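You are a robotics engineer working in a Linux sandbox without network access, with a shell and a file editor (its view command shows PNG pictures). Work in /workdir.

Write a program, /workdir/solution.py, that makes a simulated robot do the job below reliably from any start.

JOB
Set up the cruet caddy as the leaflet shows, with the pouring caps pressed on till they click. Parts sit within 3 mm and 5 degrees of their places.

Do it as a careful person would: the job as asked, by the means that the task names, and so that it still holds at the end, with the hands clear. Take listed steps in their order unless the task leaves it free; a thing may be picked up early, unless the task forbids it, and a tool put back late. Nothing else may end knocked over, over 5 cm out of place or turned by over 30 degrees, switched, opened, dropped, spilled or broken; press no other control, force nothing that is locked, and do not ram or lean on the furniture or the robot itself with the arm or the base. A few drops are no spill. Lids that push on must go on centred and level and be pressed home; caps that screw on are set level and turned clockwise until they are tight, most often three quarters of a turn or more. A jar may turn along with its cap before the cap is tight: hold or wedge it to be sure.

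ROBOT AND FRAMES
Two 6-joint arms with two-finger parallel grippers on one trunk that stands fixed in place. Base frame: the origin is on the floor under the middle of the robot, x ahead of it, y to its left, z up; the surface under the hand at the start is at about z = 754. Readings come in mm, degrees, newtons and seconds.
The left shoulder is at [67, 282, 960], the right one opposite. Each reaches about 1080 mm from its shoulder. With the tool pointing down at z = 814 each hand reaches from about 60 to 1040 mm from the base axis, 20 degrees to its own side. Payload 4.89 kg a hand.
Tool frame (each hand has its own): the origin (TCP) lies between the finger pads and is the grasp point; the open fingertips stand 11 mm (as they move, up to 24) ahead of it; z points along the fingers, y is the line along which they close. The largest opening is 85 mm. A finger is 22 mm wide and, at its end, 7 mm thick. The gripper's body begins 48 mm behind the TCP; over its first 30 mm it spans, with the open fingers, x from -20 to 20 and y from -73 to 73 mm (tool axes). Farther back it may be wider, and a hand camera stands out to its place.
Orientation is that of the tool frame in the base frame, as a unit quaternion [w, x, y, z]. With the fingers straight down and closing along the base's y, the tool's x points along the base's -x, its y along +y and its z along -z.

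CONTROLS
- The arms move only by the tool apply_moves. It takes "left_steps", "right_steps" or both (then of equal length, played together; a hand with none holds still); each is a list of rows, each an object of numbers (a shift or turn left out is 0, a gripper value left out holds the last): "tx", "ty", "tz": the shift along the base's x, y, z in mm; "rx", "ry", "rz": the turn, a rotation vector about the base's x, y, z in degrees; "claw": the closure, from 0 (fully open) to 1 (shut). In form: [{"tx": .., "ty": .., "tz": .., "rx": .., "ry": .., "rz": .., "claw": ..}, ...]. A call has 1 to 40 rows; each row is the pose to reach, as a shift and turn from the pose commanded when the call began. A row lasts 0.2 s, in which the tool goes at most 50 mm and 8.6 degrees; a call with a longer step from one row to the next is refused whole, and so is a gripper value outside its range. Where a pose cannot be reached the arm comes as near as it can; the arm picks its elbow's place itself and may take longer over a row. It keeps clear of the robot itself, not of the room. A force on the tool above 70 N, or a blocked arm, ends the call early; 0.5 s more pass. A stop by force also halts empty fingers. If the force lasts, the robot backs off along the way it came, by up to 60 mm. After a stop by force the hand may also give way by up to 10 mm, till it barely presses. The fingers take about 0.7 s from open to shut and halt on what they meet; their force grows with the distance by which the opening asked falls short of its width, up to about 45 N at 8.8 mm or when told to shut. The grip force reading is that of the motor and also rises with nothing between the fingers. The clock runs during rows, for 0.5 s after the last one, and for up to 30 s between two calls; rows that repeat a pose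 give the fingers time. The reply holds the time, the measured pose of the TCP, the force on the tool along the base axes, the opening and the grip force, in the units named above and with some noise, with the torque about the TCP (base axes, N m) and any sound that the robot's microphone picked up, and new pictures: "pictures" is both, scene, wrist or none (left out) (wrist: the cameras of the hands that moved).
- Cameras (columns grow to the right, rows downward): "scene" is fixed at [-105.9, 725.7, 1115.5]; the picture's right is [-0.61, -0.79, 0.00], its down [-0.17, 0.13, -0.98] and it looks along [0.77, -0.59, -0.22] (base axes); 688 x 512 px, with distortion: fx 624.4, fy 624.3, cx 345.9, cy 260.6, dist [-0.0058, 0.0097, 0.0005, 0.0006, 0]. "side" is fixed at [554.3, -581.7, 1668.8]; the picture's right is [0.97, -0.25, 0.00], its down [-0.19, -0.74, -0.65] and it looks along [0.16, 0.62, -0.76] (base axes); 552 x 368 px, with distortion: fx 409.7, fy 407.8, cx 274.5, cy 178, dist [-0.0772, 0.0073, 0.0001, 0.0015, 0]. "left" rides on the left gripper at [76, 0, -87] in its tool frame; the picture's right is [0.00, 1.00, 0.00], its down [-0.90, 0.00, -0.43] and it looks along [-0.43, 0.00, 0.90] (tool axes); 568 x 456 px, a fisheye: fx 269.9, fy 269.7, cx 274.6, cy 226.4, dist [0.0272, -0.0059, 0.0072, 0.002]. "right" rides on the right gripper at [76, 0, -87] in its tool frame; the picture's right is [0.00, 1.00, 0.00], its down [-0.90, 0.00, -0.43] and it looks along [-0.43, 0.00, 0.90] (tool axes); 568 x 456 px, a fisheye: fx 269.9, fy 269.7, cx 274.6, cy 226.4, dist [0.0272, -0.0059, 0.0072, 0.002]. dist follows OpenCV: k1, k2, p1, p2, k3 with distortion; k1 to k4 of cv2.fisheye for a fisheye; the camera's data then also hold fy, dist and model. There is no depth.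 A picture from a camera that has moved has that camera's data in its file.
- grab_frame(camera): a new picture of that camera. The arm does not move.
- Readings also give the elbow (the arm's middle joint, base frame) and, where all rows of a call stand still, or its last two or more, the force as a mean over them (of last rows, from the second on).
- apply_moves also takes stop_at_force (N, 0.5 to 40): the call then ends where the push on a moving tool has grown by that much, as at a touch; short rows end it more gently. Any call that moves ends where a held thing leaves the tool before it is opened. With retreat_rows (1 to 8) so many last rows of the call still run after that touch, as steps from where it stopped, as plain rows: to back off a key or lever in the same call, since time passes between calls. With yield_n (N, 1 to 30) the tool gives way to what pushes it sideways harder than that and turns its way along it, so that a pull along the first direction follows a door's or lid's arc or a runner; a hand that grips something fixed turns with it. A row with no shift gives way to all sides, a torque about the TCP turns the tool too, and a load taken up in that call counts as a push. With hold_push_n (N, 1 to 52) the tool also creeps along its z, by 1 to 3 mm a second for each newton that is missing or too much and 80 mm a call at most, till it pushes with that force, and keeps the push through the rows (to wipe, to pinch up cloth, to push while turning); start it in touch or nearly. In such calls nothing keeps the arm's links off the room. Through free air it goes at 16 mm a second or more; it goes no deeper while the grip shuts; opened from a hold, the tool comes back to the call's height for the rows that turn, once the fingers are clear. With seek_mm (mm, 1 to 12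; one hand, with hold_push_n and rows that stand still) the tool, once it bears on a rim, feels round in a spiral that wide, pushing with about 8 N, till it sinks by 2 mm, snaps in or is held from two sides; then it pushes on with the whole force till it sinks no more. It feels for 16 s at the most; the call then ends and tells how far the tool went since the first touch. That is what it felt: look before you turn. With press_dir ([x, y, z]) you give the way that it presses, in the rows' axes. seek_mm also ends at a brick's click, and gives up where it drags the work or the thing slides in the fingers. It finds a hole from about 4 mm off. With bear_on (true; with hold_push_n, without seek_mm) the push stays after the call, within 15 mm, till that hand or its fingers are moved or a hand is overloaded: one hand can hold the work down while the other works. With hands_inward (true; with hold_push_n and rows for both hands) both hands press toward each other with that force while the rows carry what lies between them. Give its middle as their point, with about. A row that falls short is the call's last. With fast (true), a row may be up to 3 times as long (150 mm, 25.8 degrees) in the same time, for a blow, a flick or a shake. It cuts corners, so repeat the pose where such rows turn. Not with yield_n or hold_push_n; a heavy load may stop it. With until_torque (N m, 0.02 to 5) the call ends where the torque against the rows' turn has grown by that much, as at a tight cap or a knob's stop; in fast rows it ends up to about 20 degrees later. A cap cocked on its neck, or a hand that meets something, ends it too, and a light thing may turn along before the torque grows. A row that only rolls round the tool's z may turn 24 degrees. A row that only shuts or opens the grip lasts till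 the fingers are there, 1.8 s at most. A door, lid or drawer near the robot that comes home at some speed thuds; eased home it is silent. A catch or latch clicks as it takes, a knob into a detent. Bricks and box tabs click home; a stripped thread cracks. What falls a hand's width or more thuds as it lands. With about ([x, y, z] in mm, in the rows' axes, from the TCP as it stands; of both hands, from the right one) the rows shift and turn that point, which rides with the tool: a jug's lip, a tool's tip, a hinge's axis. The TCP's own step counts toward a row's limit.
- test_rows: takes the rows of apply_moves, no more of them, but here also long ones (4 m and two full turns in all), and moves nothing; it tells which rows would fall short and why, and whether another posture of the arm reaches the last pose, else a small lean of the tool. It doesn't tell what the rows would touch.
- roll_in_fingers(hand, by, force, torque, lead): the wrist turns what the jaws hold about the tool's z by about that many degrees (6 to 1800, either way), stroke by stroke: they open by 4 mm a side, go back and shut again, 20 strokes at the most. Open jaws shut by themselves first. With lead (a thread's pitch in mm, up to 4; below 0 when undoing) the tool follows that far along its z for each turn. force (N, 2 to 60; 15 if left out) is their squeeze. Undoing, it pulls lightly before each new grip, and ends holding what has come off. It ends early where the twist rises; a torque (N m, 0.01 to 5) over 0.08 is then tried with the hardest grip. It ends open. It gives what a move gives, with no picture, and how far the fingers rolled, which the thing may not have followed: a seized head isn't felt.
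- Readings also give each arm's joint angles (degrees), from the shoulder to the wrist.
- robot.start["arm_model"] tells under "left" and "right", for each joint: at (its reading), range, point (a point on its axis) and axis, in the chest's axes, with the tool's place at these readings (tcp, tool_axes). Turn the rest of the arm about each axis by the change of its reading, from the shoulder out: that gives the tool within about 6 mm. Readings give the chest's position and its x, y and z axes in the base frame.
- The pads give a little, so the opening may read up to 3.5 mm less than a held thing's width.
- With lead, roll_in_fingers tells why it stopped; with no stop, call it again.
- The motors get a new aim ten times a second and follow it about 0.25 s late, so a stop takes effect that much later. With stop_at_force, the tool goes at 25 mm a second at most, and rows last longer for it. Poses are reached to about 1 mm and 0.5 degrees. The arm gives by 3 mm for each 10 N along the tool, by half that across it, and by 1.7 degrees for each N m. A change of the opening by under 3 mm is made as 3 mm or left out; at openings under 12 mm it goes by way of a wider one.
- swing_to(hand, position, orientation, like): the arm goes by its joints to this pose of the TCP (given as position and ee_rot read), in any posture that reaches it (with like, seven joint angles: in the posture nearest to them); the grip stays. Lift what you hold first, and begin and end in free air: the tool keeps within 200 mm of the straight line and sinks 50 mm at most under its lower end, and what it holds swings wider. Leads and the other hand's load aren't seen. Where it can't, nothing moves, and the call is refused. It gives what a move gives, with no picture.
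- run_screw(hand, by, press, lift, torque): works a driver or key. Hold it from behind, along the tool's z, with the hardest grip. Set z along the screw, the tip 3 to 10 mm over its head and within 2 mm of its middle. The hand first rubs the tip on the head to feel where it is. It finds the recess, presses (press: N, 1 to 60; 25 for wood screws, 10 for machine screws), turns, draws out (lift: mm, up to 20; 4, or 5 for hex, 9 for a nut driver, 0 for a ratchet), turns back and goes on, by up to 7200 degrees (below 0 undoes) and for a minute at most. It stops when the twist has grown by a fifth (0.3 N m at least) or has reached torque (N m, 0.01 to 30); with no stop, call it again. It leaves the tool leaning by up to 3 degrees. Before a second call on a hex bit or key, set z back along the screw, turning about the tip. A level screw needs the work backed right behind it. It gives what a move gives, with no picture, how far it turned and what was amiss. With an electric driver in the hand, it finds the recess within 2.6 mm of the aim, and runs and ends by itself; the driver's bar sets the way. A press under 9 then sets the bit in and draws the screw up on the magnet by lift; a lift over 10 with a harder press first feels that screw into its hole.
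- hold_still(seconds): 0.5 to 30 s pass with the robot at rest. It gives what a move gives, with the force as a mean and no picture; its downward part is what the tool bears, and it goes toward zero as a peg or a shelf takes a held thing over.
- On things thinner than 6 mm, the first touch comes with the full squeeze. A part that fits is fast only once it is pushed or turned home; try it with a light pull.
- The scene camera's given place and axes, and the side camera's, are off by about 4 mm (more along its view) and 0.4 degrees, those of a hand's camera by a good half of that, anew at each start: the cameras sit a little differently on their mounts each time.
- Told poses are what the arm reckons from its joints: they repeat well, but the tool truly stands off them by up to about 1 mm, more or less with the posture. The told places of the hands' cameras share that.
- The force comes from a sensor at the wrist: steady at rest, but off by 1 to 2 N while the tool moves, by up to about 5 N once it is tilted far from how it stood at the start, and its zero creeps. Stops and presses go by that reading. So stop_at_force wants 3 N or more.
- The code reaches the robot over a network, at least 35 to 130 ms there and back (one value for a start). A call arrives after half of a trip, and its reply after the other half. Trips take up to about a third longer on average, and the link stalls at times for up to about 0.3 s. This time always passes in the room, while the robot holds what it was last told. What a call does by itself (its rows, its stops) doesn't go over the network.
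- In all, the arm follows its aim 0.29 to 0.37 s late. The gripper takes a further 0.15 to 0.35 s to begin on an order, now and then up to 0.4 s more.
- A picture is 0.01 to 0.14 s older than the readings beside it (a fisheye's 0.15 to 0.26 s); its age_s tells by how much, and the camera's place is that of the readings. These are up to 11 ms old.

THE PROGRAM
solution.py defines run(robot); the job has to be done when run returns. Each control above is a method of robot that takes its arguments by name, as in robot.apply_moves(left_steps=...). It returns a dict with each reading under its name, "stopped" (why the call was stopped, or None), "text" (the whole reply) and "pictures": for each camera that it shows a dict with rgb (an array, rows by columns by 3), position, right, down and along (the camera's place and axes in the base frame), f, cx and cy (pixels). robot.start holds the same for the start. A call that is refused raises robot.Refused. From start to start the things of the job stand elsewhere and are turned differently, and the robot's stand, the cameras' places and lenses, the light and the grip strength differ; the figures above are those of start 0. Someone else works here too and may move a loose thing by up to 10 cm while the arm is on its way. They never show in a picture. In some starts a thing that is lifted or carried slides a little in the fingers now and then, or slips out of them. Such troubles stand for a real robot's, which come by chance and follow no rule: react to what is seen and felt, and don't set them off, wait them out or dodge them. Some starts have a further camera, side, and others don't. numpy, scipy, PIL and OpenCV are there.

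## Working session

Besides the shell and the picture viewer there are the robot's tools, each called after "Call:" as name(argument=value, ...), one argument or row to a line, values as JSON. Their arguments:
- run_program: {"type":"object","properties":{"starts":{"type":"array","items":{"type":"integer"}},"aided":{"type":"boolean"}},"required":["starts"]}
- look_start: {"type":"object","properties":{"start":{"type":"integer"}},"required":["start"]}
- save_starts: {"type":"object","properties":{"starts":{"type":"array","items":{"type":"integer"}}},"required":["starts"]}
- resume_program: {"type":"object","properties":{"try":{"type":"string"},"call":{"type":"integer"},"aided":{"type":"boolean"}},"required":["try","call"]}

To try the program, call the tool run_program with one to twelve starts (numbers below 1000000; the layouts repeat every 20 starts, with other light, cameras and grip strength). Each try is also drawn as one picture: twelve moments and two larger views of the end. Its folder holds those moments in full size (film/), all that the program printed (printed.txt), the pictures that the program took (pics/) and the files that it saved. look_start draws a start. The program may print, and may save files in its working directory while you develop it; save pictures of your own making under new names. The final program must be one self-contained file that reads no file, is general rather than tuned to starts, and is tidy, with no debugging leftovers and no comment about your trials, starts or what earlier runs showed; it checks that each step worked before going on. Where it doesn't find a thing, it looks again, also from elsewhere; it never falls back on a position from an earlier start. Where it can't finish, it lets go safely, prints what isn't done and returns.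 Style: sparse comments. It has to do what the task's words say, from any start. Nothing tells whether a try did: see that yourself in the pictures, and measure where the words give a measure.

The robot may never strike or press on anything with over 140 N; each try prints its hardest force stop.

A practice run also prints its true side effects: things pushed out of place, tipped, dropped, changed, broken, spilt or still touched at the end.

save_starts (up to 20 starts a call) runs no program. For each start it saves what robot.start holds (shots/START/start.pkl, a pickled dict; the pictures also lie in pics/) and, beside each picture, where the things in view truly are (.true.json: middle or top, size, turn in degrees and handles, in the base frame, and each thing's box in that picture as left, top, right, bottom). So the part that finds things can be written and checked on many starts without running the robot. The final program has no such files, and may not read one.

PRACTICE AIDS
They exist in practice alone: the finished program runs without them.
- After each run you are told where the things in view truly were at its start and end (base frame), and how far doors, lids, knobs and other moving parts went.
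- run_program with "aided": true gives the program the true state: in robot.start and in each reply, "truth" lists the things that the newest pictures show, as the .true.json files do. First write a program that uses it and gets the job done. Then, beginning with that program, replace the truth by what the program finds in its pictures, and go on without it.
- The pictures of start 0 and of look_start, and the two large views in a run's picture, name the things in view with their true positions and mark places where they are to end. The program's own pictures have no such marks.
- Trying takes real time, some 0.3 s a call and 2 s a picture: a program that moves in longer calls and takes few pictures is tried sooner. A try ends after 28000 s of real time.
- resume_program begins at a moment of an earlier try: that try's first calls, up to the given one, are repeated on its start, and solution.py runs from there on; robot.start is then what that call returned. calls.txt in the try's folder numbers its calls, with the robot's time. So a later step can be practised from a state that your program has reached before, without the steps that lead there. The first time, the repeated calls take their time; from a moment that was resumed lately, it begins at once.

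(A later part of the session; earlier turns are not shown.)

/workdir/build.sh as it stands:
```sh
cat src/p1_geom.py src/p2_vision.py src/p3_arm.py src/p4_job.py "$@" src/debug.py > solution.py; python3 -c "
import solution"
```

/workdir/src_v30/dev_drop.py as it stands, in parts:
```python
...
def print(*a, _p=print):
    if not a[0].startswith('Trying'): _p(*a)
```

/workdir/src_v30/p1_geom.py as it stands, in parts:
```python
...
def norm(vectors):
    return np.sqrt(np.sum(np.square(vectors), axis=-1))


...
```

Call:
run_program(
  starts=[187,188,189,190,191,192,193,194,195,196,197,198],
)

```text
start 187: the program ran to its end; ended at 848 s after 366 calls; force stops 0; side effects: none; picture: runs/031_start187/film.png
truly, at the start (base frame, mm): cruet caddy middle [589.0, 194.0, 763.0], turned 166.0 degrees; long divider middle [674.0, 448.0, 774.0], turned -116.0 degrees; short divider middle [599.0, 485.0, 774.0], turned -116.0 degrees; number sign middle [836.0, 380.0, 818.0], turned -92.0 degrees; soy cruet middle [875.0, 135.0, 790.0], turned -126.0 degrees; vinegar cruet middle [834.0, -241.0, 790.0], turned -51.0 degrees; chilli pot middle [640.0, -65.0, 770.0], turned -70.0 degrees; chilli pot lid middle [927.0, -85.0, 755.0], turned 106.0 degrees; wipes carton middle [1040.0, -178.0, 778.0], turned -140.0 degrees; pouring cap middle [792.0, 114.0, 753.0], turned -128.0 degrees; pouring cap middle [668.0, 50.0, 753.0], turned 127.0 degrees; divider rest middle [637.0, 467.0, 751.0], turned -116.0 degrees; sign rest middle [836.0, 380.0, 751.0], turned -92.0 degrees
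truly, at the end (base frame, mm): cruet caddy middle [589.0, 194.0, 763.0], turned 166.0 degrees; long divider middle [591.0, 203.0, 774.0], turned 166.0 degrees; short divider middle [604.0, 199.0, 774.0], turned -104.0 degrees; number sign middle [573.0, 125.0, 818.0], turned 166.0 degrees; soy cruet middle [630.0, 159.0, 798.0], turned 144.0 degrees; vinegar cruet middle [647.0, 225.0, 798.0], turned -20.0 degrees; chilli pot middle [565.0, 245.0, 778.0], turned -14.0 degrees; chilli pot lid middle [566.0, 244.0, 816.0], turned 166.0 degrees; wipes carton middle [551.0, 178.0, 786.0], turned 166.0 degrees; pouring cap middle [630.0, 159.0, 851.0], turned -67.0 degrees; pouring cap middle [647.0, 225.0, 851.0], turned 39.0 degrees; divider rest middle [637.0, 467.0, 751.0], turned -116.0 degrees
The caddy is set up.

start 188: the program ran to its end; ended at 796 s after 352 calls; force stops 0; side effects: none; picture: runs/031_start188/film.png
truly, at the start (base frame, mm): cruet caddy middle [568.0, 67.0, 780.0], turned 96.0 degrees; long divider middle [670.0, 303.0, 791.0], turned -81.0 degrees; short divider middle [587.0, 289.0, 791.0], turned -81.0 degrees; number sign middle [784.0, 223.0, 835.0], turned -67.0 degrees; soy cruet middle [806.0, -84.0, 807.0], turned 143.0 degrees; vinegar cruet middle [616.0, -305.0, 807.0], turned -80.0 degrees; chilli pot middle [606.0, -131.0, 787.0], turned 126.0 degrees; chilli pot lid middle [524.0, -384.0, 771.0], turned -137.0 degrees; wipes carton middle [728.0, -278.0, 794.0], turned -78.0 degrees; pouring cap middle [777.0, -370.0, 770.0], turned -103.0 degrees; pouring cap middle [696.0, -183.0, 770.0], turned 161.0 degrees; sign rest middle [784.0, 223.0, 768.0], turned -67.0 degrees; divider rest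 middle [629.0, 296.0, 768.0], turned -81.0 degrees; leaflet middle [968.0, 86.0, 889.0], turned -90.0 degrees
truly, at the end (base frame, mm): cruet caddy middle [568.0, 67.0, 780.0], turned 96.0 degrees; long divider middle [578.0, 69.0, 791.0], turned 96.0 degrees; short divider middle [579.0, 54.0, 791.0], turned 6.0 degrees; number sign middle [499.0, 61.0, 835.0], turned -84.0 degrees; soy cruet middle [550.0, 18.0, 815.0], turned 134.0 degrees; vinegar cruet middle [617.0, 24.0, 815.0], turned -44.0 degrees; chilli pot middle [608.0, 106.0, 795.0], turned 96.0 degrees; chilli pot lid middle [607.0, 105.0, 832.0], turned -84.0 degrees; wipes carton middle [541.0, 99.0, 802.0], turned 97.0 degrees; pouring cap middle [550.0, 18.0, 868.0], turned -52.0 degrees; pouring cap middle [617.0, 24.0, 868.0], turned -117.0 degrees
The caddy is set up.

start 189: the program ran to its end; ended at 771 s after 335 calls; force stops 0; side effects: none; picture: runs/031_start189/film.png
truly, at the start (base frame, mm): cruet caddy middle [729.0, 64.0, 766.0], turned -33.0 degrees; long divider middle [669.0, 313.0, 777.0], turned -87.0 degrees; short divider middle [586.0, 308.0, 777.0], turned -87.0 degrees; number sign middle [806.0, 326.0, 821.0], turned -73.0 degrees; soy cruet middle [607.0, -287.0, 793.0], turned 89.0 degrees; vinegar cruet middle [619.0, -465.0, 793.0], turned -40.0 degrees; chilli pot middle [544.0, -140.0, 773.0], turned -95.0 degrees; chilli pot lid middle [816.0, -152.0, 757.0], turned 128.0 degrees; wipes carton middle [818.0, -329.0, 780.0], turned 58.0 degrees; pouring cap middle [682.0, -163.0, 756.0], turned 151.0 degrees; pouring cap middle [489.0, 51.0, 756.0], turned 43.0 degrees; divider rest middle [627.0, 311.0, 754.0], turned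 -87.0 degrees; sign rest middle [806.0, 326.0, 754.0], turned -73.0 degrees
truly, at the end (base frame, mm): cruet caddy middle [730.0, 64.0, 766.0], turned -33.0 degrees; long divider middle [724.0, 56.0, 777.0], turned -33.0 degrees; short divider middle [713.0, 64.0, 777.0], turned 57.0 degrees; number sign middle [768.0, 122.0, 821.0], turned -34.0 degrees; soy cruet middle [704.0, 111.0, 801.0], turned 146.0 degrees; vinegar cruet middle [666.0, 53.0, 801.0], turned 2.0 degrees; chilli pot middle [734.0, 8.0, 781.0], turned -33.0 degrees; chilli pot lid middle [734.0, 8.0, 818.0], turned 146.0 degrees; wipes carton middle [771.0, 65.0, 788.0], turned 147.0 degrees; pouring cap middle [704.0, 111.0, 854.0], turned 163.0 degrees; pouring cap middle [666.0, 53.0, 854.0], turned 55.0 degrees; divider rest middle [627.0, 311.0, 754.0], turned -87.0 degrees
The caddy is set up.

start 190: the program ran to its end; ended at 803 s after 348 calls; force stops 0; side effects: none; picture: runs/031_start190/film.png
truly, at the start (base frame, mm): cruet caddy middle [806.0, 84.0, 773.0], turned -9.0 degrees; long divider middle [681.0, 356.0, 784.0], turned -89.0 degrees; short divider middle [597.0, 356.0, 784.0], turned -89.0 degrees; number sign middle [897.0, 453.0, 828.0], turned -87.0 degrees; soy cruet middle [791.0, -321.0, 800.0], turned -115.0 degrees; vinegar cruet middle [682.0, -141.0, 800.0], turned 73.0 degrees; chilli pot middle [746.0, -58.0, 780.0], turned -20.0 degrees; chilli pot lid middle [585.0, -46.0, 764.0], turned 138.0 degrees; wipes carton middle [840.0, -89.0, 787.0], turned -118.0 degrees; pouring cap middle [477.0, -141.0, 763.0], turned -132.0 degrees; pouring cap middle [660.0, 150.0, 763.0], turned -95.0 degrees; divider rest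 middle [639.0, 356.0, 761.0], turned -89.0 degrees; sign rest middle [897.0, 453.0, 761.0], turned -87.0 degrees
truly, at the end (base frame, mm): cruet caddy middle [806.0, 84.0, 773.0], turned -9.0 degrees; long divider middle [805.0, 75.0, 784.0], turned -9.0 degrees; short divider middle [791.0, 78.0, 784.0], turned 81.0 degrees; number sign middle [818.0, 154.0, 828.0], turned 170.0 degrees; soy cruet middle [762.0, 117.0, 808.0], turned -34.0 degrees; vinegar cruet middle [752.0, 49.0, 808.0], turned 79.0 degrees; chilli pot middle [833.0, 36.0, 788.0], turned -9.0 degrees; chilli pot lid middle [833.0, 36.0, 825.0], turned 171.0 degrees; wipes carton middle [844.0, 102.0, 795.0], turned -9.0 degrees; pouring cap middle [762.0, 117.0, 861.0], turned -36.0 degrees; pouring cap middle [752.0, 49.0, 861.0], turned -104.0 degrees; divider rest middle [640.0, 356.0, 761.0], turned -90.0 degrees
The caddy is set up.

start 191: the program ran to its end; ended at 1097 s after 415 calls; force stops 0; side effects: none; picture: runs/031_start191/film.png
truly, at the start (base frame, mm): cruet caddy middle [537.0, 110.0, 766.0], turned -26.0 degrees; long divider middle [593.0, 399.0, 777.0], turned -62.0 degrees; short divider middle [518.0, 360.0, 777.0], turned -62.0 degrees; number sign middle [742.0, 387.0, 821.0], turned -102.0 degrees; soy cruet middle [741.0, -31.0, 793.0], turned 101.0 degrees; vinegar cruet middle [775.0, 124.0, 793.0], turned 59.0 degrees; chilli pot middle [463.0, -246.0, 773.0], turned -3.0 degrees; chilli pot lid middle [615.0, -51.0, 758.0], turned 172.0 degrees; wipes carton middle [466.0, -366.0, 781.0], turned 39.0 degrees; pouring cap middle [523.0, -144.0, 756.0], turned -108.0 degrees; pouring cap middle [893.0, -75.0, 756.0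], turned 172.0 degrees; divider rest middle [556.0, 379.0, 754.0], turned -62.0 degrees; sign rest middle [742.0, 387.0, 754.0], turned -102.0 degrees
truly, at the end (base frame, mm): cruet caddy middle [537.0, 109.0, 766.0], turned -26.0 degrees; long divider middle [533.0, 100.0, 777.0], turned -26.0 degrees; short divider middle [520.0, 106.0, 777.0], turned 64.0 degrees; number sign middle [567.0, 172.0, 821.0], turned 154.0 degrees; soy cruet middle [505.0, 152.0, 801.0], turned 151.0 degrees; vinegar cruet middle [474.0, 91.0, 801.0], turned 48.0 degrees; chilli pot middle [548.0, 55.0, 781.0], turned -26.0 degrees; chilli pot lid middle [549.0, 55.0, 819.0], turned 154.0 degrees; wipes carton middle [578.0, 116.0, 789.0], turned 154.0 degrees; pouring cap middle [505.0, 152.0, 854.0], turned -74.0 degrees; pouring cap middle [474.0, 91.0, 854.0], turned 178.0 degrees; divider rest middle [556.0, 379.0, 754.0], turned -62.0 degrees
Trying again: no hand can take the long divider where it is
Trying again: the pot lid is not where it was
The caddy is set up.

start 192: the program ran to its end; ended at 820 s after 350 calls; force stops 0; side effects: none; picture: runs/031_start192/film.png
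truly, at the start (base frame, mm): cruet caddy middle [763.0, -34.0, 766.0], turned 140.0 degrees; long divider middle [742.0, 231.0, 777.0], turned -100.0 degrees; short divider middle [660.0, 245.0, 777.0], turned -100.0 degrees; number sign middle [872.0, 170.0, 821.0], turned -110.0 degrees; soy cruet middle [744.0, -295.0, 793.0], turned -30.0 degrees; vinegar cruet middle [663.0, -241.0, 793.0], turned -170.0 degrees; chilli pot middle [740.0, -452.0, 773.0], turned -13.0 degrees; chilli pot lid middle [488.0, -351.0, 758.0], turned -1.0 degrees; wipes carton middle [1019.0, -383.0, 781.0], turned -90.0 degrees; pouring cap middle [533.0, -55.0, 756.0], turned -28.0 degrees; pouring cap middle [599.0, -416.0, 756.0], turned 36.0 degrees; divider rest middle [701.0, 238.0, 754.0], turned -100.0 degrees; sign rest middle [872.0, 170.0, 754.0], turned -110.0 degrees
truly, at the end (base frame, mm): cruet caddy middle [763.0, -34.0, 766.0], turned 140.0 degrees; long divider middle [769.0, -27.0, 777.0], turned 140.0 degrees; short divider middle [780.0, -37.0, 777.0], turned -130.0 degrees; number sign middle [718.0, -88.0, 821.0], turned 140.0 degrees; soy cruet middle [785.0, -85.0, 801.0], turned 21.0 degrees; vinegar cruet middle [827.0, -32.0, 801.0], turned -165.0 degrees; chilli pot middle [764.0, 21.0, 781.0], turned 140.0 degrees; chilli pot lid middle [764.0, 20.0, 819.0], turned 140.0 degrees; wipes carton middle [722.0, -31.0, 789.0], turned 140.0 degrees; pouring cap middle [785.0, -85.0, 854.0], turned -38.0 degrees; pouring cap middle [827.0, -32.0, 854.0], turned 71.0 degrees
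The caddy is set up.

start 193: the program ran to its end; ended at 831 s after 340 calls; force stops 0; side effects: none; picture: runs/031_start193/film.png
truly, at the start (base frame, mm): cruet caddy middle [648.0, 106.0, 780.0], turned 110.0 degrees; long divider middle [592.0, 397.0, 791.0], turned -67.0 degrees; short divider middle [515.0, 364.0, 791.0], turned -67.0 degrees; number sign middle [864.0, 371.0, 835.0], turned -73.0 degrees; soy cruet middle [616.0, -98.0, 807.0], turned 117.0 degrees; vinegar cruet middle [437.0, 31.0, 807.0], turned -112.0 degrees; chilli pot middle [718.0, -355.0, 787.0], turned -35.0 degrees; chilli pot lid middle [819.0, -143.0, 772.0], turned -96.0 degrees; wipes carton middle [854.0, -322.0, 795.0], turned 116.0 degrees; pouring cap middle [396.0, -200.0, 770.0], turned -170.0 degrees; pouring cap middle [613.0, -204.0, 770.0], turned 169.0 degrees; divider rest middle [553.0, 381.0, 768.0], turned -67.0 degrees; sign rest middle [864.0, 371.0, 768.0], turned -73.0 degrees
truly, at the end (base frame, mm): cruet caddy middle [648.0, 106.0, 780.0], turned 110.0 degrees; long divider middle [656.0, 110.0, 791.0], turned 110.0 degrees; short divider middle [661.0, 96.0, 791.0], turned 21.0 degrees; number sign middle [582.0, 82.0, 835.0], turned -70.0 degrees; soy cruet middle [641.0, 53.0, 815.0], turned 123.0 degrees; vinegar cruet middle [705.0, 77.0, 815.0], turned -106.0 degrees; chilli pot middle [676.0, 154.0, 795.0], turned 111.0 degrees; chilli pot lid middle [676.0, 153.0, 833.0], turned -69.0 degrees; wipes carton middle [613.0, 129.0, 803.0], turned 110.0 degrees; pouring cap middle [641.0, 53.0, 868.0], turned -165.0 degrees; pouring cap middle [705.0, 77.0, 868.0], turned -171.0 degrees; divider rest middle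 [553.0, 380.0, 768.0], turned -67.0 degrees
Trying again: the chilli pot is not where it was
The caddy is set up.

start 194: the program ran to its end; ended at 758 s after 334 calls; force stops 0; side effects: none; picture: runs/031_start194/film.png
truly, at the start (base frame, mm): cruet caddy middle [772.0, -6.0, 781.0], turned 81.0 degrees; long divider middle [677.0, 286.0, 792.0], turned -111.0 degrees; short divider middle [599.0, 317.0, 792.0], turned -111.0 degrees; number sign middle [832.0, 237.0, 836.0], turned -95.0 degrees; soy cruet middle [728.0, -173.0, 808.0], turned -73.0 degrees; vinegar cruet middle [587.0, 71.0, 808.0], turned 139.0 degrees; chilli pot middle [489.0, -172.0, 788.0], turned 47.0 degrees; chilli pot lid middle [815.0, -229.0, 772.0], turned 117.0 degrees; wipes carton middle [720.0, -336.0, 795.0], turned -61.0 degrees; pouring cap middle [636.0, -145.0, 771.0], turned -84.0 degrees; pouring cap middle [826.0, -403.0, 771.0], turned -171.0 degrees; divider rest middle [638.0, 301.0, 769.0], turned -111.0 degrees; sign rest middle [832.0, 237.0, 769.0], turned -95.0 degrees; leaflet middle [1018.0, 31.0, 891.0], turned -98.0 degrees
truly, at the end (base frame, mm): cruet caddy middle [772.0, -6.0, 781.0], turned 81.0 degrees; long divider middle [782.0, -8.0, 792.0], turned 81.0 degrees; short divider middle [779.0, -21.0, 792.0], turned 171.0 degrees; number sign middle [703.0, 4.0, 836.0], turned 81.0 degrees; soy cruet middle [740.0, -49.0, 816.0], turned -97.0 degrees; vinegar cruet middle [807.0, -60.0, 816.0], turned 131.0 degrees; chilli pot middle [821.0, 21.0, 796.0], turned 81.0 degrees; chilli pot lid middle [820.0, 21.0, 833.0], turned 81.0 degrees; wipes carton middle [754.0, 31.0, 803.0], turned 81.0 degrees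; pouring cap middle [740.0, -49.0, 869.0], turned -109.0 degrees; pouring cap middle [807.0, -60.0, 869.0], turned -135.0 degrees
The caddy is set up.

start 195: the program ran to its end; ended at 770 s after 330 calls; force stops 0; side effects: none; picture: runs/031_start195/film.png
truly, at the start (base frame, mm): cruet caddy middle [666.0, 139.0, 775.0], turned 88.0 degrees; long divider middle [637.0, 386.0, 786.0], turned -61.0 degrees; short divider middle [564.0, 345.0, 786.0], turned -61.0 degrees; number sign middle [752.0, 435.0, 830.0], turned -98.0 degrees; soy cruet middle [519.0, -42.0, 802.0], turned 156.0 degrees; vinegar cruet middle [863.0, -48.0, 802.0], turned 50.0 degrees; chilli pot middle [472.0, -237.0, 782.0], turned 48.0 degrees; chilli pot lid middle [716.0, -102.0, 767.0], turned -69.0 degrees; wipes carton middle [904.0, -124.0, 790.0], turned -169.0 degrees; pouring cap middle [721.0, -274.0, 765.0], turned -31.0 degrees; pouring cap middle [766.0, -389.0, 765.0], turned -46.0 degrees; divider rest middle [601.0, 365.0, 763.0], turned -61.0 degrees; sign rest middle [752.0, 435.0, 763.0], turned -98.0 degrees
truly, at the end (base frame, mm): cruet caddy middle [666.0, 139.0, 775.0], turned 88.0 degrees; long divider middle [675.0, 139.0, 786.0], turned 88.0 degrees; short divider middle [675.0, 124.0, 786.0], turned -2.0 degrees; number sign middle [596.0, 141.0, 830.0], turned 88.0 degrees; soy cruet middle [639.0, 92.0, 810.0], turned -176.0 degrees; vinegar cruet middle [707.0, 89.0, 810.0], turned 4.0 degrees; chilli pot middle [710.0, 171.0, 790.0], turned 88.0 degrees; chilli pot lid middle [711.0, 171.0, 828.0], turned -92.0 degrees; wipes carton middle [643.0, 173.0, 798.0], turned 88.0 degrees; pouring cap middle [639.0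, 92.0, 863.0], turned -32.0 degrees; pouring cap middle [707.0, 89.0, 863.0], turned -3.0 degrees; divider rest middle [601.0, 365.0, 763.0], turned -61.0 degrees
The caddy is set up.

start 196: the program ran to its end; ended at 767 s after 324 calls; force stops 0; side effects: none; picture: runs/031_start196/film.png
truly, at the start (base frame, mm): cruet caddy middle [558.0, 23.0, 772.0], turned 99.0 degrees; long divider middle [635.0, 316.0, 783.0], turned -83.0 degrees; short divider middle [551.0, 306.0, 783.0], turned -83.0 degrees; number sign middle [727.0, 226.0, 827.0], turned -72.0 degrees; soy cruet middle [728.0, -37.0, 799.0], turned -46.0 degrees; vinegar cruet middle [631.0, -156.0, 799.0], turned -1.0 degrees; chilli pot middle [517.0, -298.0, 779.0], turned -151.0 degrees; chilli pot lid middle [840.0, -236.0, 763.0], turned 4.0 degrees; wipes carton middle [702.0, -424.0, 786.0], turned 41.0 degrees; pouring cap middle [617.0, -320.0, 762.0], turned 45.0 degrees; pouring cap middle [722.0, -297.0, 762.0], turned -92.0 degrees; divider rest middle [593.0, 311.0, 760.0], turned -83.0 degrees; sign rest middle [727.0, 226.0, 760.0], turned -72.0 degrees
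truly, at the end (base frame, mm): cruet caddy middle [558.0, 23.0, 772.0], turned 99.0 degrees; long divider middle [567.0, 25.0, 783.0], turned 99.0 degrees; short divider middle [569.0, 11.0, 783.0], turned 9.0 degrees; number sign middle [488.0, 12.0, 827.0], turned -81.0 degrees; soy cruet middle [540.0, -27.0, 807.0], turned -52.0 degrees; vinegar cruet middle [609.0, -17.0, 807.0], turned -8.0 degrees; chilli pot middle [595.0, 64.0, 787.0], turned -81.0 degrees; chilli pot lid middle [595.0, 64.0, 824.0], turned 99.0 degrees; wipes carton middle [528.0, 53.0, 794.0], turned -81.0 degrees; pouring cap middle [540.0, -27.0, 860.0], turned 55.0 degrees; pouring cap middle [609.0, -17.0, 860.0], turned -98.0 degrees; divider rest middle [593.0, 311.0, 760.0], turned -83.0 degrees
The caddy is set up.

start 197: the program ran to its end; ended at 1083 s after 474 calls; force stops 0; side effects: none; picture: runs/031_start197/film.png
truly, at the start (base frame, mm): cruet caddy middle [742.0, 184.0, 779.0], turned -84.0 degrees; long divider middle [580.0, 438.0, 790.0], turned -79.0 degrees; short divider middle [497.0, 422.0, 790.0], turned -79.0 degrees; number sign middle [746.0, 433.0, 834.0], turned -116.0 degrees; soy cruet middle [537.0, 113.0, 806.0], turned 61.0 degrees; vinegar cruet middle [716.0, -138.0, 806.0], turned -33.0 degrees; chilli pot middle [673.0, -368.0, 786.0], turned 26.0 degrees; chilli pot lid middle [730.0, -268.0, 770.0], turned 157.0 degrees; wipes carton middle [610.0, -154.0, 793.0], turned -125.0 degrees; pouring cap middle [772.0, 39.0, 769.0], turned 160.0 degrees; pouring cap middle [514.0, -1.0, 769.0], turned 41.0 degrees; sign rest middle [746.0, 433.0, 767.0], turned -116.0 degrees; divider rest middle [538.0,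 430.0, 767.0], turned -79.0 degrees; leaflet middle [987.0, 162.0, 889.0], turned -94.0 degrees
truly, at the end (base frame, mm): cruet caddy middle [741.0, 185.0, 779.0], turned -84.0 degrees; long divider middle [732.0, 184.0, 790.0], turned -84.0 degrees; short divider middle [730.0, 198.0, 790.0], turned -174.0 degrees; number sign middle [811.0, 193.0, 834.0], turned 96.0 degrees; soy cruet middle [760.0, 236.0, 814.0], turned 82.0 degrees; vinegar cruet middle [693.0, 228.0, 814.0], turned -12.0 degrees; chilli pot middle [701.0, 146.0, 794.0], turned 96.0 degrees; chilli pot lid middle [701.0, 147.0, 831.0], turned 95.0 degrees; wipes carton middle [769.0, 154.0, 801.0], turned -84.0 degrees; pouring cap middle [760.0, 236.0, 867.0], turned -149.0 degrees; pouring cap middle [693.0, 228.0, 867.0], turned 63.0 degrees; divider rest middle [538.0, 430.0, 767.0], turned -79.0 degrees
Trying again: the long divider does not go in
The caddy is set up.

start 198: the program ran to its end; ended at 774 s after 329 calls; force stops 0; side effects: none; picture: runs/031_start198/film.png
truly, at the start (base frame, mm): cruet caddy middle [659.0, 65.0, 766.0], turned -171.0 degrees; long divider middle [651.0, 343.0, 777.0], turned -112.0 degrees; short divider middle [573.0, 374.0, 777.0], turned -112.0 degrees; number sign middle [811.0, 326.0, 821.0], turned -107.0 degrees; soy cruet middle [732.0, -125.0, 793.0], turned -5.0 degrees; vinegar cruet middle [803.0, -245.0, 793.0], turned 47.0 degrees; chilli pot middle [489.0, -227.0, 773.0], turned 142.0 degrees; chilli pot lid middle [801.0, -363.0, 758.0], turned 15.0 degrees; wipes carton middle [610.0, -363.0, 781.0], turned 142.0 degrees; pouring cap middle [834.0, 182.0, 756.0], turned -49.0 degrees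; pouring cap middle [510.0, -20.0, 756.0], turned 50.0 degrees; divider rest middle [612.0, 359.0, 754.0], turned -112.0 degrees
truly, at the end (base frame, mm): cruet caddy middle [659.0, 65.0, 766.0], turned -171.0 degrees; long divider middle [657.0, 74.0, 777.0], turned -171.0 degrees; short divider middle [671.0, 76.0, 777.0], turned 99.0 degrees; number sign middle [669.0, -5.0, 821.0], turned -171.0 degrees; soy cruet middle [710.0, 47.0, 801.0], turned -101.0 degrees; vinegar cruet middle [700.0, 115.0, 801.0], turned 71.0 degrees; chilli pot middle [618.0, 103.0, 781.0], turned -171.0 degrees; chilli pot lid middle [618.0, 103.0, 819.0], turned 9.0 degrees; wipes carton middle [629.0, 36.0, 789.0], turned 8.0 degrees; pouring cap middle [710.0, 47.0, 854.0], turned -116.0 degrees; pouring cap middle [700.0, 115.0, 854.0], turned 58.0 degrees; divider rest middle [612.0, 359.0, 754.0], turned -112.0 degrees
The caddy is set up.
```

```bash
cd /workdir && cat > chk.py <<'E'
import sys,numpy as np
N=['long','short','sign','soy','vin','pot','lid','carton','redcap','bluecap']
P=[(0,-9.5,11,0,360),(-14,-9.5,11,90,180),(0,70,55,0,180),(-48,24.5,35,0,0),(-48,-43.5,35,0,0),(34,-43.5,15,0,180),(34,-43.5,52.5,0,180),(34,24.5,22.5,0,180),(-48,24.5,88,0,0),(-48,-43.5,88,0,0)]
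for l in sys.stdin:
    if not l.strip(): continue
    s,r=l.split(':');T=np.array([[float(x) for x in t.split()] for t in r.split(';')]);c=T[0];a=np.radians(c[3])
    R=np.array([[np.cos(a),np.sin(a)],[-np.sin(a),np.cos(a)]]);o=[]
    for t,p in zip(T[1:],P):
        d=np.r_[R@(t[:2]-c[:2])-p[:2],t[2]-c[2]-p[2]]
        o.append((np.linalg.norm(d[:2]),abs(d[2]),abs((t[3]-c[3]-p[3]+p[4]/2)%p[4]-p[4]/2) if p[4] else 0))
    o=np.array(o);print(s,len(o),'worst xy %.1f (%s) z %.1f turn %.0f'%(o[:,0].max(),N[o[:,0].argmax()],o[:,1].max(),o[:,2].max()))
E
python3 chk.py <<'E'
187: 589 194 763 166;591 203 774 166;604 199 774 -104;573 125 818 166;630 159 798 144;647 225 798 -20;565 245 778 -14;566 244 816 166;551 178 786 166;630 159 851 -67;647 225 851 39
188: 568 67 780 96;578 69 791 96;579 54 791 6;499 61 835 -84;550 18 815 134;617 24 815 -44;608 106 795 96;607 105 832 -84;541 99 802 97;550 18 868 -52;617 24 868 -117
189: 730 64 766 -33;724 56 777 -33;713 64 777 57;768 122 821 -34;704 111 801 146;666 53 801 2;734 8 781 -33;734 8 818 146;771 65 788 147;704 111 854 163;666 53 854 55
190: 806 84 773 -9;805 75 784 -9;791 78 784 81;818 154 828 170;762 117 808 -34;752 49 808 79;833 36 788 -9;833 36 825 171;844 102 795 -9;762 117 861 -36;752 49 861 -104
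191: 537 109 766 -26;533 100 777 -26;520 106 777 64;567 172 821 154;505 152 801 151;474 91 801 48;548 55 781 -26;549 55 819 154;578 116 789 154;505 152 854 -74;474 91 854 178
192: 763 -34 766 140;769 -27 777 140;780 -37 777 -130;718 -88 821 140;785 -85 801 21;827 -32 801 -165;764 21 781 140;764 20 819 140;722 -31 789 140;785 -85 854 -38;827 -32 854 71
193: 648 106 780 110;656 110 791 110;661 96 791 21;582 82 835 -70;641 53 815 123;705 77 815 -106;676 154 795 111;676 153 833 -69;613 129 803 110;641 53 868 -165;705 77 868 -171
194: 772 -6 781 81;782 -8 792 81;779 -21 792 171;703 4 836 81;740 -49 816 -97;807 -60 816 131;821 21 796 81;820 21 833 81;754 31 803 81;740 -49 869 -109;807 -60 869 -135
195: 666 139 775 88;675 139 786 88;675 124 786 -2;596 141 830 88;639 92 810 -176;707 89 810 4;710 171 790 88;711 171 828 -92;643 173 798 88;639 92 863 -32;707 89 863 -3
196: 558 23 772 99;567 25 783 99;569 11 783 9;488 12 827 -81;540 -27 807 -52;609 -17 807 -8;595 64 787 -81;595 64 824 99;528 53 794 -81;540 -27 860 55;609 -17 860 -98
197: 741 185 779 -84;732 184 790 -84;730 198 790 -174;811 193 834 96;760 236 814 82;693 228 814 -12;701 146 794 96;701 147 831 95;769 154 801 -84;760 236 867 -149;693 228 867 63
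198: 659 65 766 -171;657 74 777 -171;671 76 777 99;669 -5 821 -171;710 47 801 -101;700 115 801 71;618 103 781 -171;618 103 819 9;629 36 789 8;710 47 854 -116;700 115 854 58
E
ls runs/031_start197/pics | grep png | tr '\n' ' ' | cut -c1-900; echo; ls runs/031_start191/pics | grep png | tr '\n' ' ' | cut -c1-900; ls runs/031_start191/pics | head -12
```

```text
187 10 worst xy 1.6 (pot) z 0.5 turn 0
188 10 worst xy 1.9 (soy) z 0.5 turn 1
189 10 worst xy 1.3 (carton) z 0.5 turn 1
190 10 worst xy 1.4 (soy) z 0.5 turn 1
191 10 worst xy 0.8 (vin) z 0.5 turn 0
192 10 worst xy 1.7 (soy) z 0.5 turn 0
193 10 worst xy 1.7 (pot) z 0.5 turn 1
194 10 worst xy 1.0 (carton) z 0.5 turn 0
195 10 worst xy 0.9 (vin) z 0.5 turn 0
196 10 worst xy 1.8 (soy) z 0.5 turn 0
197 10 worst xy 0.8 (soy) z 0.5 turn 1
198 10 worst xy 1.3 (soy) z 0.5 turn 1
000_left.png 000_right.png 000_scene.png 000_side.png 006_right.png 009_right.png 011_right.png 014_right.png 018_left.png 020_left.png 023_left.png 025_left.png 028_left.png 030_left.png 033_left.png 037_right.png 040_right.png 043_right.png 047_left.png 050_left.png 055_left.png 060_left.png 063_right.png 067_left.png 120_right.png 124_left.png 176_left.png 178_right.png 187_left.png 189_left.png 191_left.png 194_left.png 196_left.png 198_left.png 200_left.png 203_left.png 205_left.png 208_left.png 210_left.png 212_left.png 215_left.png 217_left.png 221_left.png 225_left.png 228_right.png 231_left.png 239_left.png 241_left.png 243_left.png 245_left.png 247_left.png 252_left.png 256_left.png 258_right.png 262_left.png 269_left.png 271_left.png 274_left.png 276_left.png 278_left.png 282_left.png 287_left.png 289_right.png 292_left.png 299_left.png 303_left.png 306_left.png 309_left.png 3

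000_left.png 000_right.png 000_scene.png 000_side.png 006_right.png 009_right.png 011_right.png 014_right.png 018_left.png 020_left.png 023_left.png 025_left.png 028_left.png 030_left.png 033_left.png 037_right.png 040_right.png 043_right.png 047_left.png 051_left.png 055_left.png 059_left.png 061_left.png 064_left.png 068_right.png 070_right.png 073_right.png 075_right.png 078_left.png 081_left.png 083_left.png 085_left.png 088_left.png 090_left.png 092_left.png 095_left.png 097_left.png 101_left.png 106_left.png 108_right.png 112_left.png 122_left.png 124_left.png 126_left.png 129_left.png 131_left.png 135_left.png 140_left.png 142_right.png 145_left.png 160_left.png 162_left.png 164_left.png 166_left.png 168_left.png 173_left.png 177_left.png 179_right.png 183_left.png 190_left.png 194_left.png 197_left.png 200_left.png 202_left.png 207_left.png 211_left.png 213_left.png 222_left.png 
000_left.json
000_left.png
000_right.json
000_right.png
000_scene.json
000_scene.png
000_side.json
000_side.png
006_right.json
006_right.png
009_right.json
009_right.png
```

View /workdir/runs/031_start197/film.png

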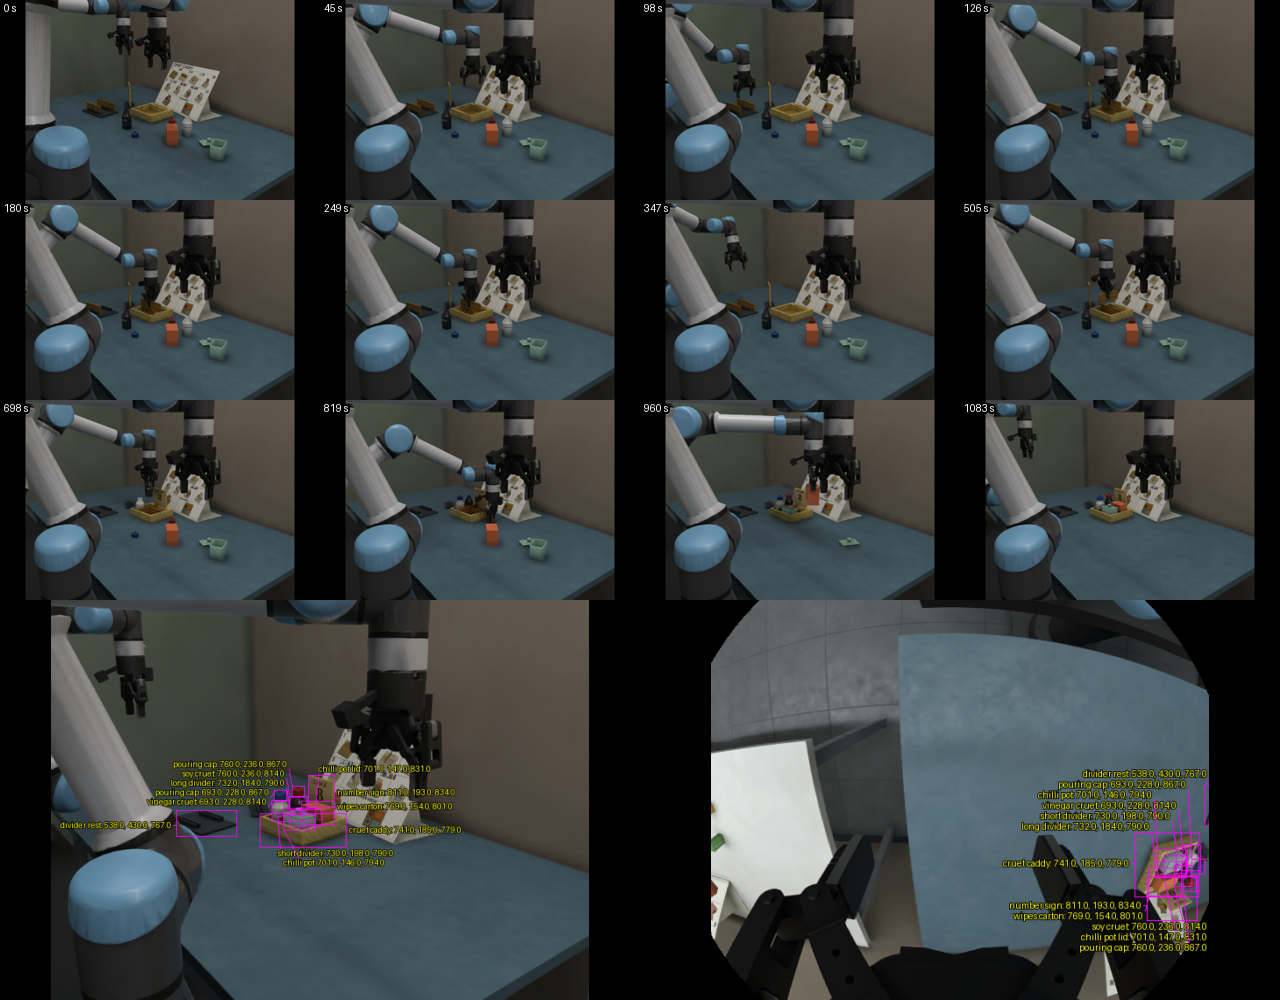

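```bash
cd /workdir && cp solution.py release_031.py && cp -r src src_v31 && sh build.sh
```

```text
(no output)
```

Call:
run_program(
  starts=[197,191],
  aided=true,
)

```text
start 197: the program ran to its end; ended at 766 s after 331 calls; force stops 0; side effects: none; picture: runs/032_start197/film.png
truly, at the start (base frame, mm): cruet caddy middle [742.0, 184.0, 779.0], turned -84.0 degrees; long divider middle [580.0, 438.0, 790.0], turned -79.0 degrees; short divider middle [497.0, 422.0, 790.0], turned -79.0 degrees; number sign middle [746.0, 433.0, 834.0], turned -116.0 degrees; soy cruet middle [537.0, 113.0, 806.0], turned 61.0 degrees; vinegar cruet middle [716.0, -138.0, 806.0], turned -33.0 degrees; chilli pot middle [673.0, -368.0, 786.0], turned 26.0 degrees; chilli pot lid middle [730.0, -268.0, 770.0], turned 157.0 degrees; wipes carton middle [610.0, -154.0, 793.0], turned -125.0 degrees; pouring cap middle [772.0, 39.0, 769.0], turned 160.0 degrees; pouring cap middle [514.0, -1.0, 769.0], turned 41.0 degrees; sign rest middle [746.0, 433.0, 767.0], turned -116.0 degrees; divider rest middle [538.0, 430.0, 767.0], turned -79.0 degrees; leaflet middle [987.0, 162.0, 889.0], turned -94.0 degrees
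truly, at the end (base frame, mm): cruet caddy middle [742.0, 184.0, 779.0], turned -84.0 degrees; long divider middle [733.0, 183.0, 790.0], turned -83.0 degrees; short divider middle [731.0, 197.0, 790.0], turned -174.0 degrees; number sign middle [812.0, 191.0, 834.0], turned 96.0 degrees; soy cruet middle [761.0, 234.0, 814.0], turned 82.0 degrees; vinegar cruet middle [694.0, 226.0, 814.0], turned -12.0 degrees; chilli pot middle [703.0, 145.0, 794.0], turned 96.0 degrees; chilli pot lid middle [702.0, 146.0, 831.0], turned 96.0 degrees; wipes carton middle [770.0, 153.0, 801.0], turned -84.0 degrees; pouring cap middle [761.0, 234.0, 867.0], turned -148.0 degrees; pouring cap middle [694.0, 226.0, 867.0], turned 63.0 degrees; divider rest middle [539.0, 430.0, 767.0], turned -79.0 degrees
The caddy is set up.

start 191: the program ran to its end; ended at 753 s after 326 calls; force stops 0; side effects: none; picture: runs/032_start191/film.png
truly, at the start (base frame, mm): cruet caddy middle [537.0, 110.0, 766.0], turned -26.0 degrees; long divider middle [593.0, 399.0, 777.0], turned -62.0 degrees; short divider middle [518.0, 360.0, 777.0], turned -62.0 degrees; number sign middle [742.0, 387.0, 821.0], turned -102.0 degrees; soy cruet middle [741.0, -31.0, 793.0], turned 101.0 degrees; vinegar cruet middle [775.0, 124.0, 793.0], turned 59.0 degrees; chilli pot middle [463.0, -246.0, 773.0], turned -3.0 degrees; chilli pot lid middle [615.0, -51.0, 758.0], turned 172.0 degrees; wipes carton middle [466.0, -366.0, 781.0], turned 39.0 degrees; pouring cap middle [523.0, -144.0, 756.0], turned -108.0 degrees; pouring cap middle [893.0, -75.0, 756.0], turned 172.0 degrees; divider rest middle [556.0, 379.0, 754.0], turned -62.0 degrees; sign rest middle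 [742.0, 387.0, 754.0], turned -102.0 degrees
truly, at the end (base frame, mm): cruet caddy middle [537.0, 110.0, 766.0], turned -26.0 degrees; long divider middle [533.0, 102.0, 777.0], turned -26.0 degrees; short divider middle [520.0, 107.0, 777.0], turned 64.0 degrees; number sign middle [567.0, 173.0, 821.0], turned 154.0 degrees; soy cruet middle [504.0, 153.0, 801.0], turned 150.0 degrees; vinegar cruet middle [474.0, 92.0, 801.0], turned 49.0 degrees; chilli pot middle [549.0, 56.0, 781.0], turned -26.0 degrees; chilli pot lid middle [548.0, 56.0, 819.0], turned 153.0 degrees; wipes carton middle [578.0, 117.0, 789.0], turned 154.0 degrees; pouring cap middle [504.0, 153.0, 854.0], turned -89.0 degrees; pouring cap middle [474.0, 92.0, 854.0], turned 176.0 degrees; divider rest middle [555.0, 379.0, 754.0], turned -62.0 degrees
The caddy is set up.
```

```bash
cd /workdir && python3 - <<'E'
import cv2,numpy as np,glob
def sheet(d,ids,out,cols=3):
    ims=[]
    for i in ids:
        p=glob.glob(f'runs/{d}/pics/{i:03d}_*.png')[0];im=cv2.imread(p);im=(255*(im/255.)**.7).astype(np.uint8);cv2.putText(im,p.split('/')[-1],(5,20),0,.6,(0,255,255),1);ims.append(im)
    while len(ims)%cols: ims.append(0*ims[0])
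    cv2.imwrite(out,np.vstack([np.hstack(ims[j:j+cols]) for j in range(0,len(ims),cols)]))
sheet('031_start197',[50,55,60,63,67,120,124,176,178],'v/a.png')
sheet('031_start191',[47,51,55,59,61,64],'v/b.png')
E
sed -n 44,75p runs/031_start197/calls.txt | tr '\n' ';'; sed -n 42,70p runs/031_start191/calls.txt | tr '\n' ';'; cat runs/031_start197/pics/063_right.json
```

```text
44 110.6 s apply_moves;45 114.5 s apply_moves;46 115.4 s apply_moves;47 119.4 s apply_moves;48 120.3 s apply_moves;49 124.3 s apply_moves;50 126.0 s apply_moves;51 126.8 s apply_moves;52 128.2 s apply_moves;53 131.2 s apply_moves;54 132.5 s apply_moves;55 135.1 s apply_moves;56 136.4 s apply_moves;57 138.1 s apply_moves;58 139.4 s apply_moves;59 141.5 s apply_moves;60 142.8 s apply_moves;61 144.9 s apply_moves;62 146.2 s apply_moves;63 148.3 s apply_moves;64 149.7 s apply_moves;65 152.1 s apply_moves;66 153.4 s apply_moves;67 155.3 s apply_moves;68 156.6 s apply_moves;69 158.9 s apply_moves;70 160.2 s apply_moves;71 162.9 s apply_moves;72 164.2 s apply_moves;73 165.6 s apply_moves;74 166.9 s apply_moves;75 169.1 s apply_moves;42 110.9 s apply_moves;43 130.6 s apply_moves;44 131.4 s apply_moves;45 134.8 s apply_moves;46 135.6 s apply_moves;47 138.9 s apply_moves;48 139.8 s apply_moves;49 173.9 s apply_moves;50 177.0 s apply_moves;51 177.9 s apply_moves;52 180.4 s apply_moves;53 181.3 s apply_moves;54 183.6 s apply_moves;55 184.5 s apply_moves;56 187.2 s apply_moves;57 188.1 s apply_moves;58 190.0 s apply_moves;59 192.8 s apply_moves;60 193.7 s apply_moves;61 196.0 s apply_moves;62 196.9 s apply_moves;63 199.4 s apply_moves;64 200.3 s apply_moves;65 202.6 s apply_moves;66 203.5 s apply_moves;67 237.2 s apply_moves;68 238.1 s apply_moves;69 241.4 s apply_moves;70 242.2 s apply_moves;{"position": [578.7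, -55.4, 1060.3], "right": [-0.839, 0.5441, -0.0057], "down": [0.1799, 0.2873, 0.9408], "along": [0.5136, 0.7883, -0.339], "f": 269.9, "cx": 274.6, "cy": 226.4, "fy": 269.7, "dist": [0.0272, -0.0059, 0.0072, 0.002], "model": "fisheye", "age_s": 0.24}
```

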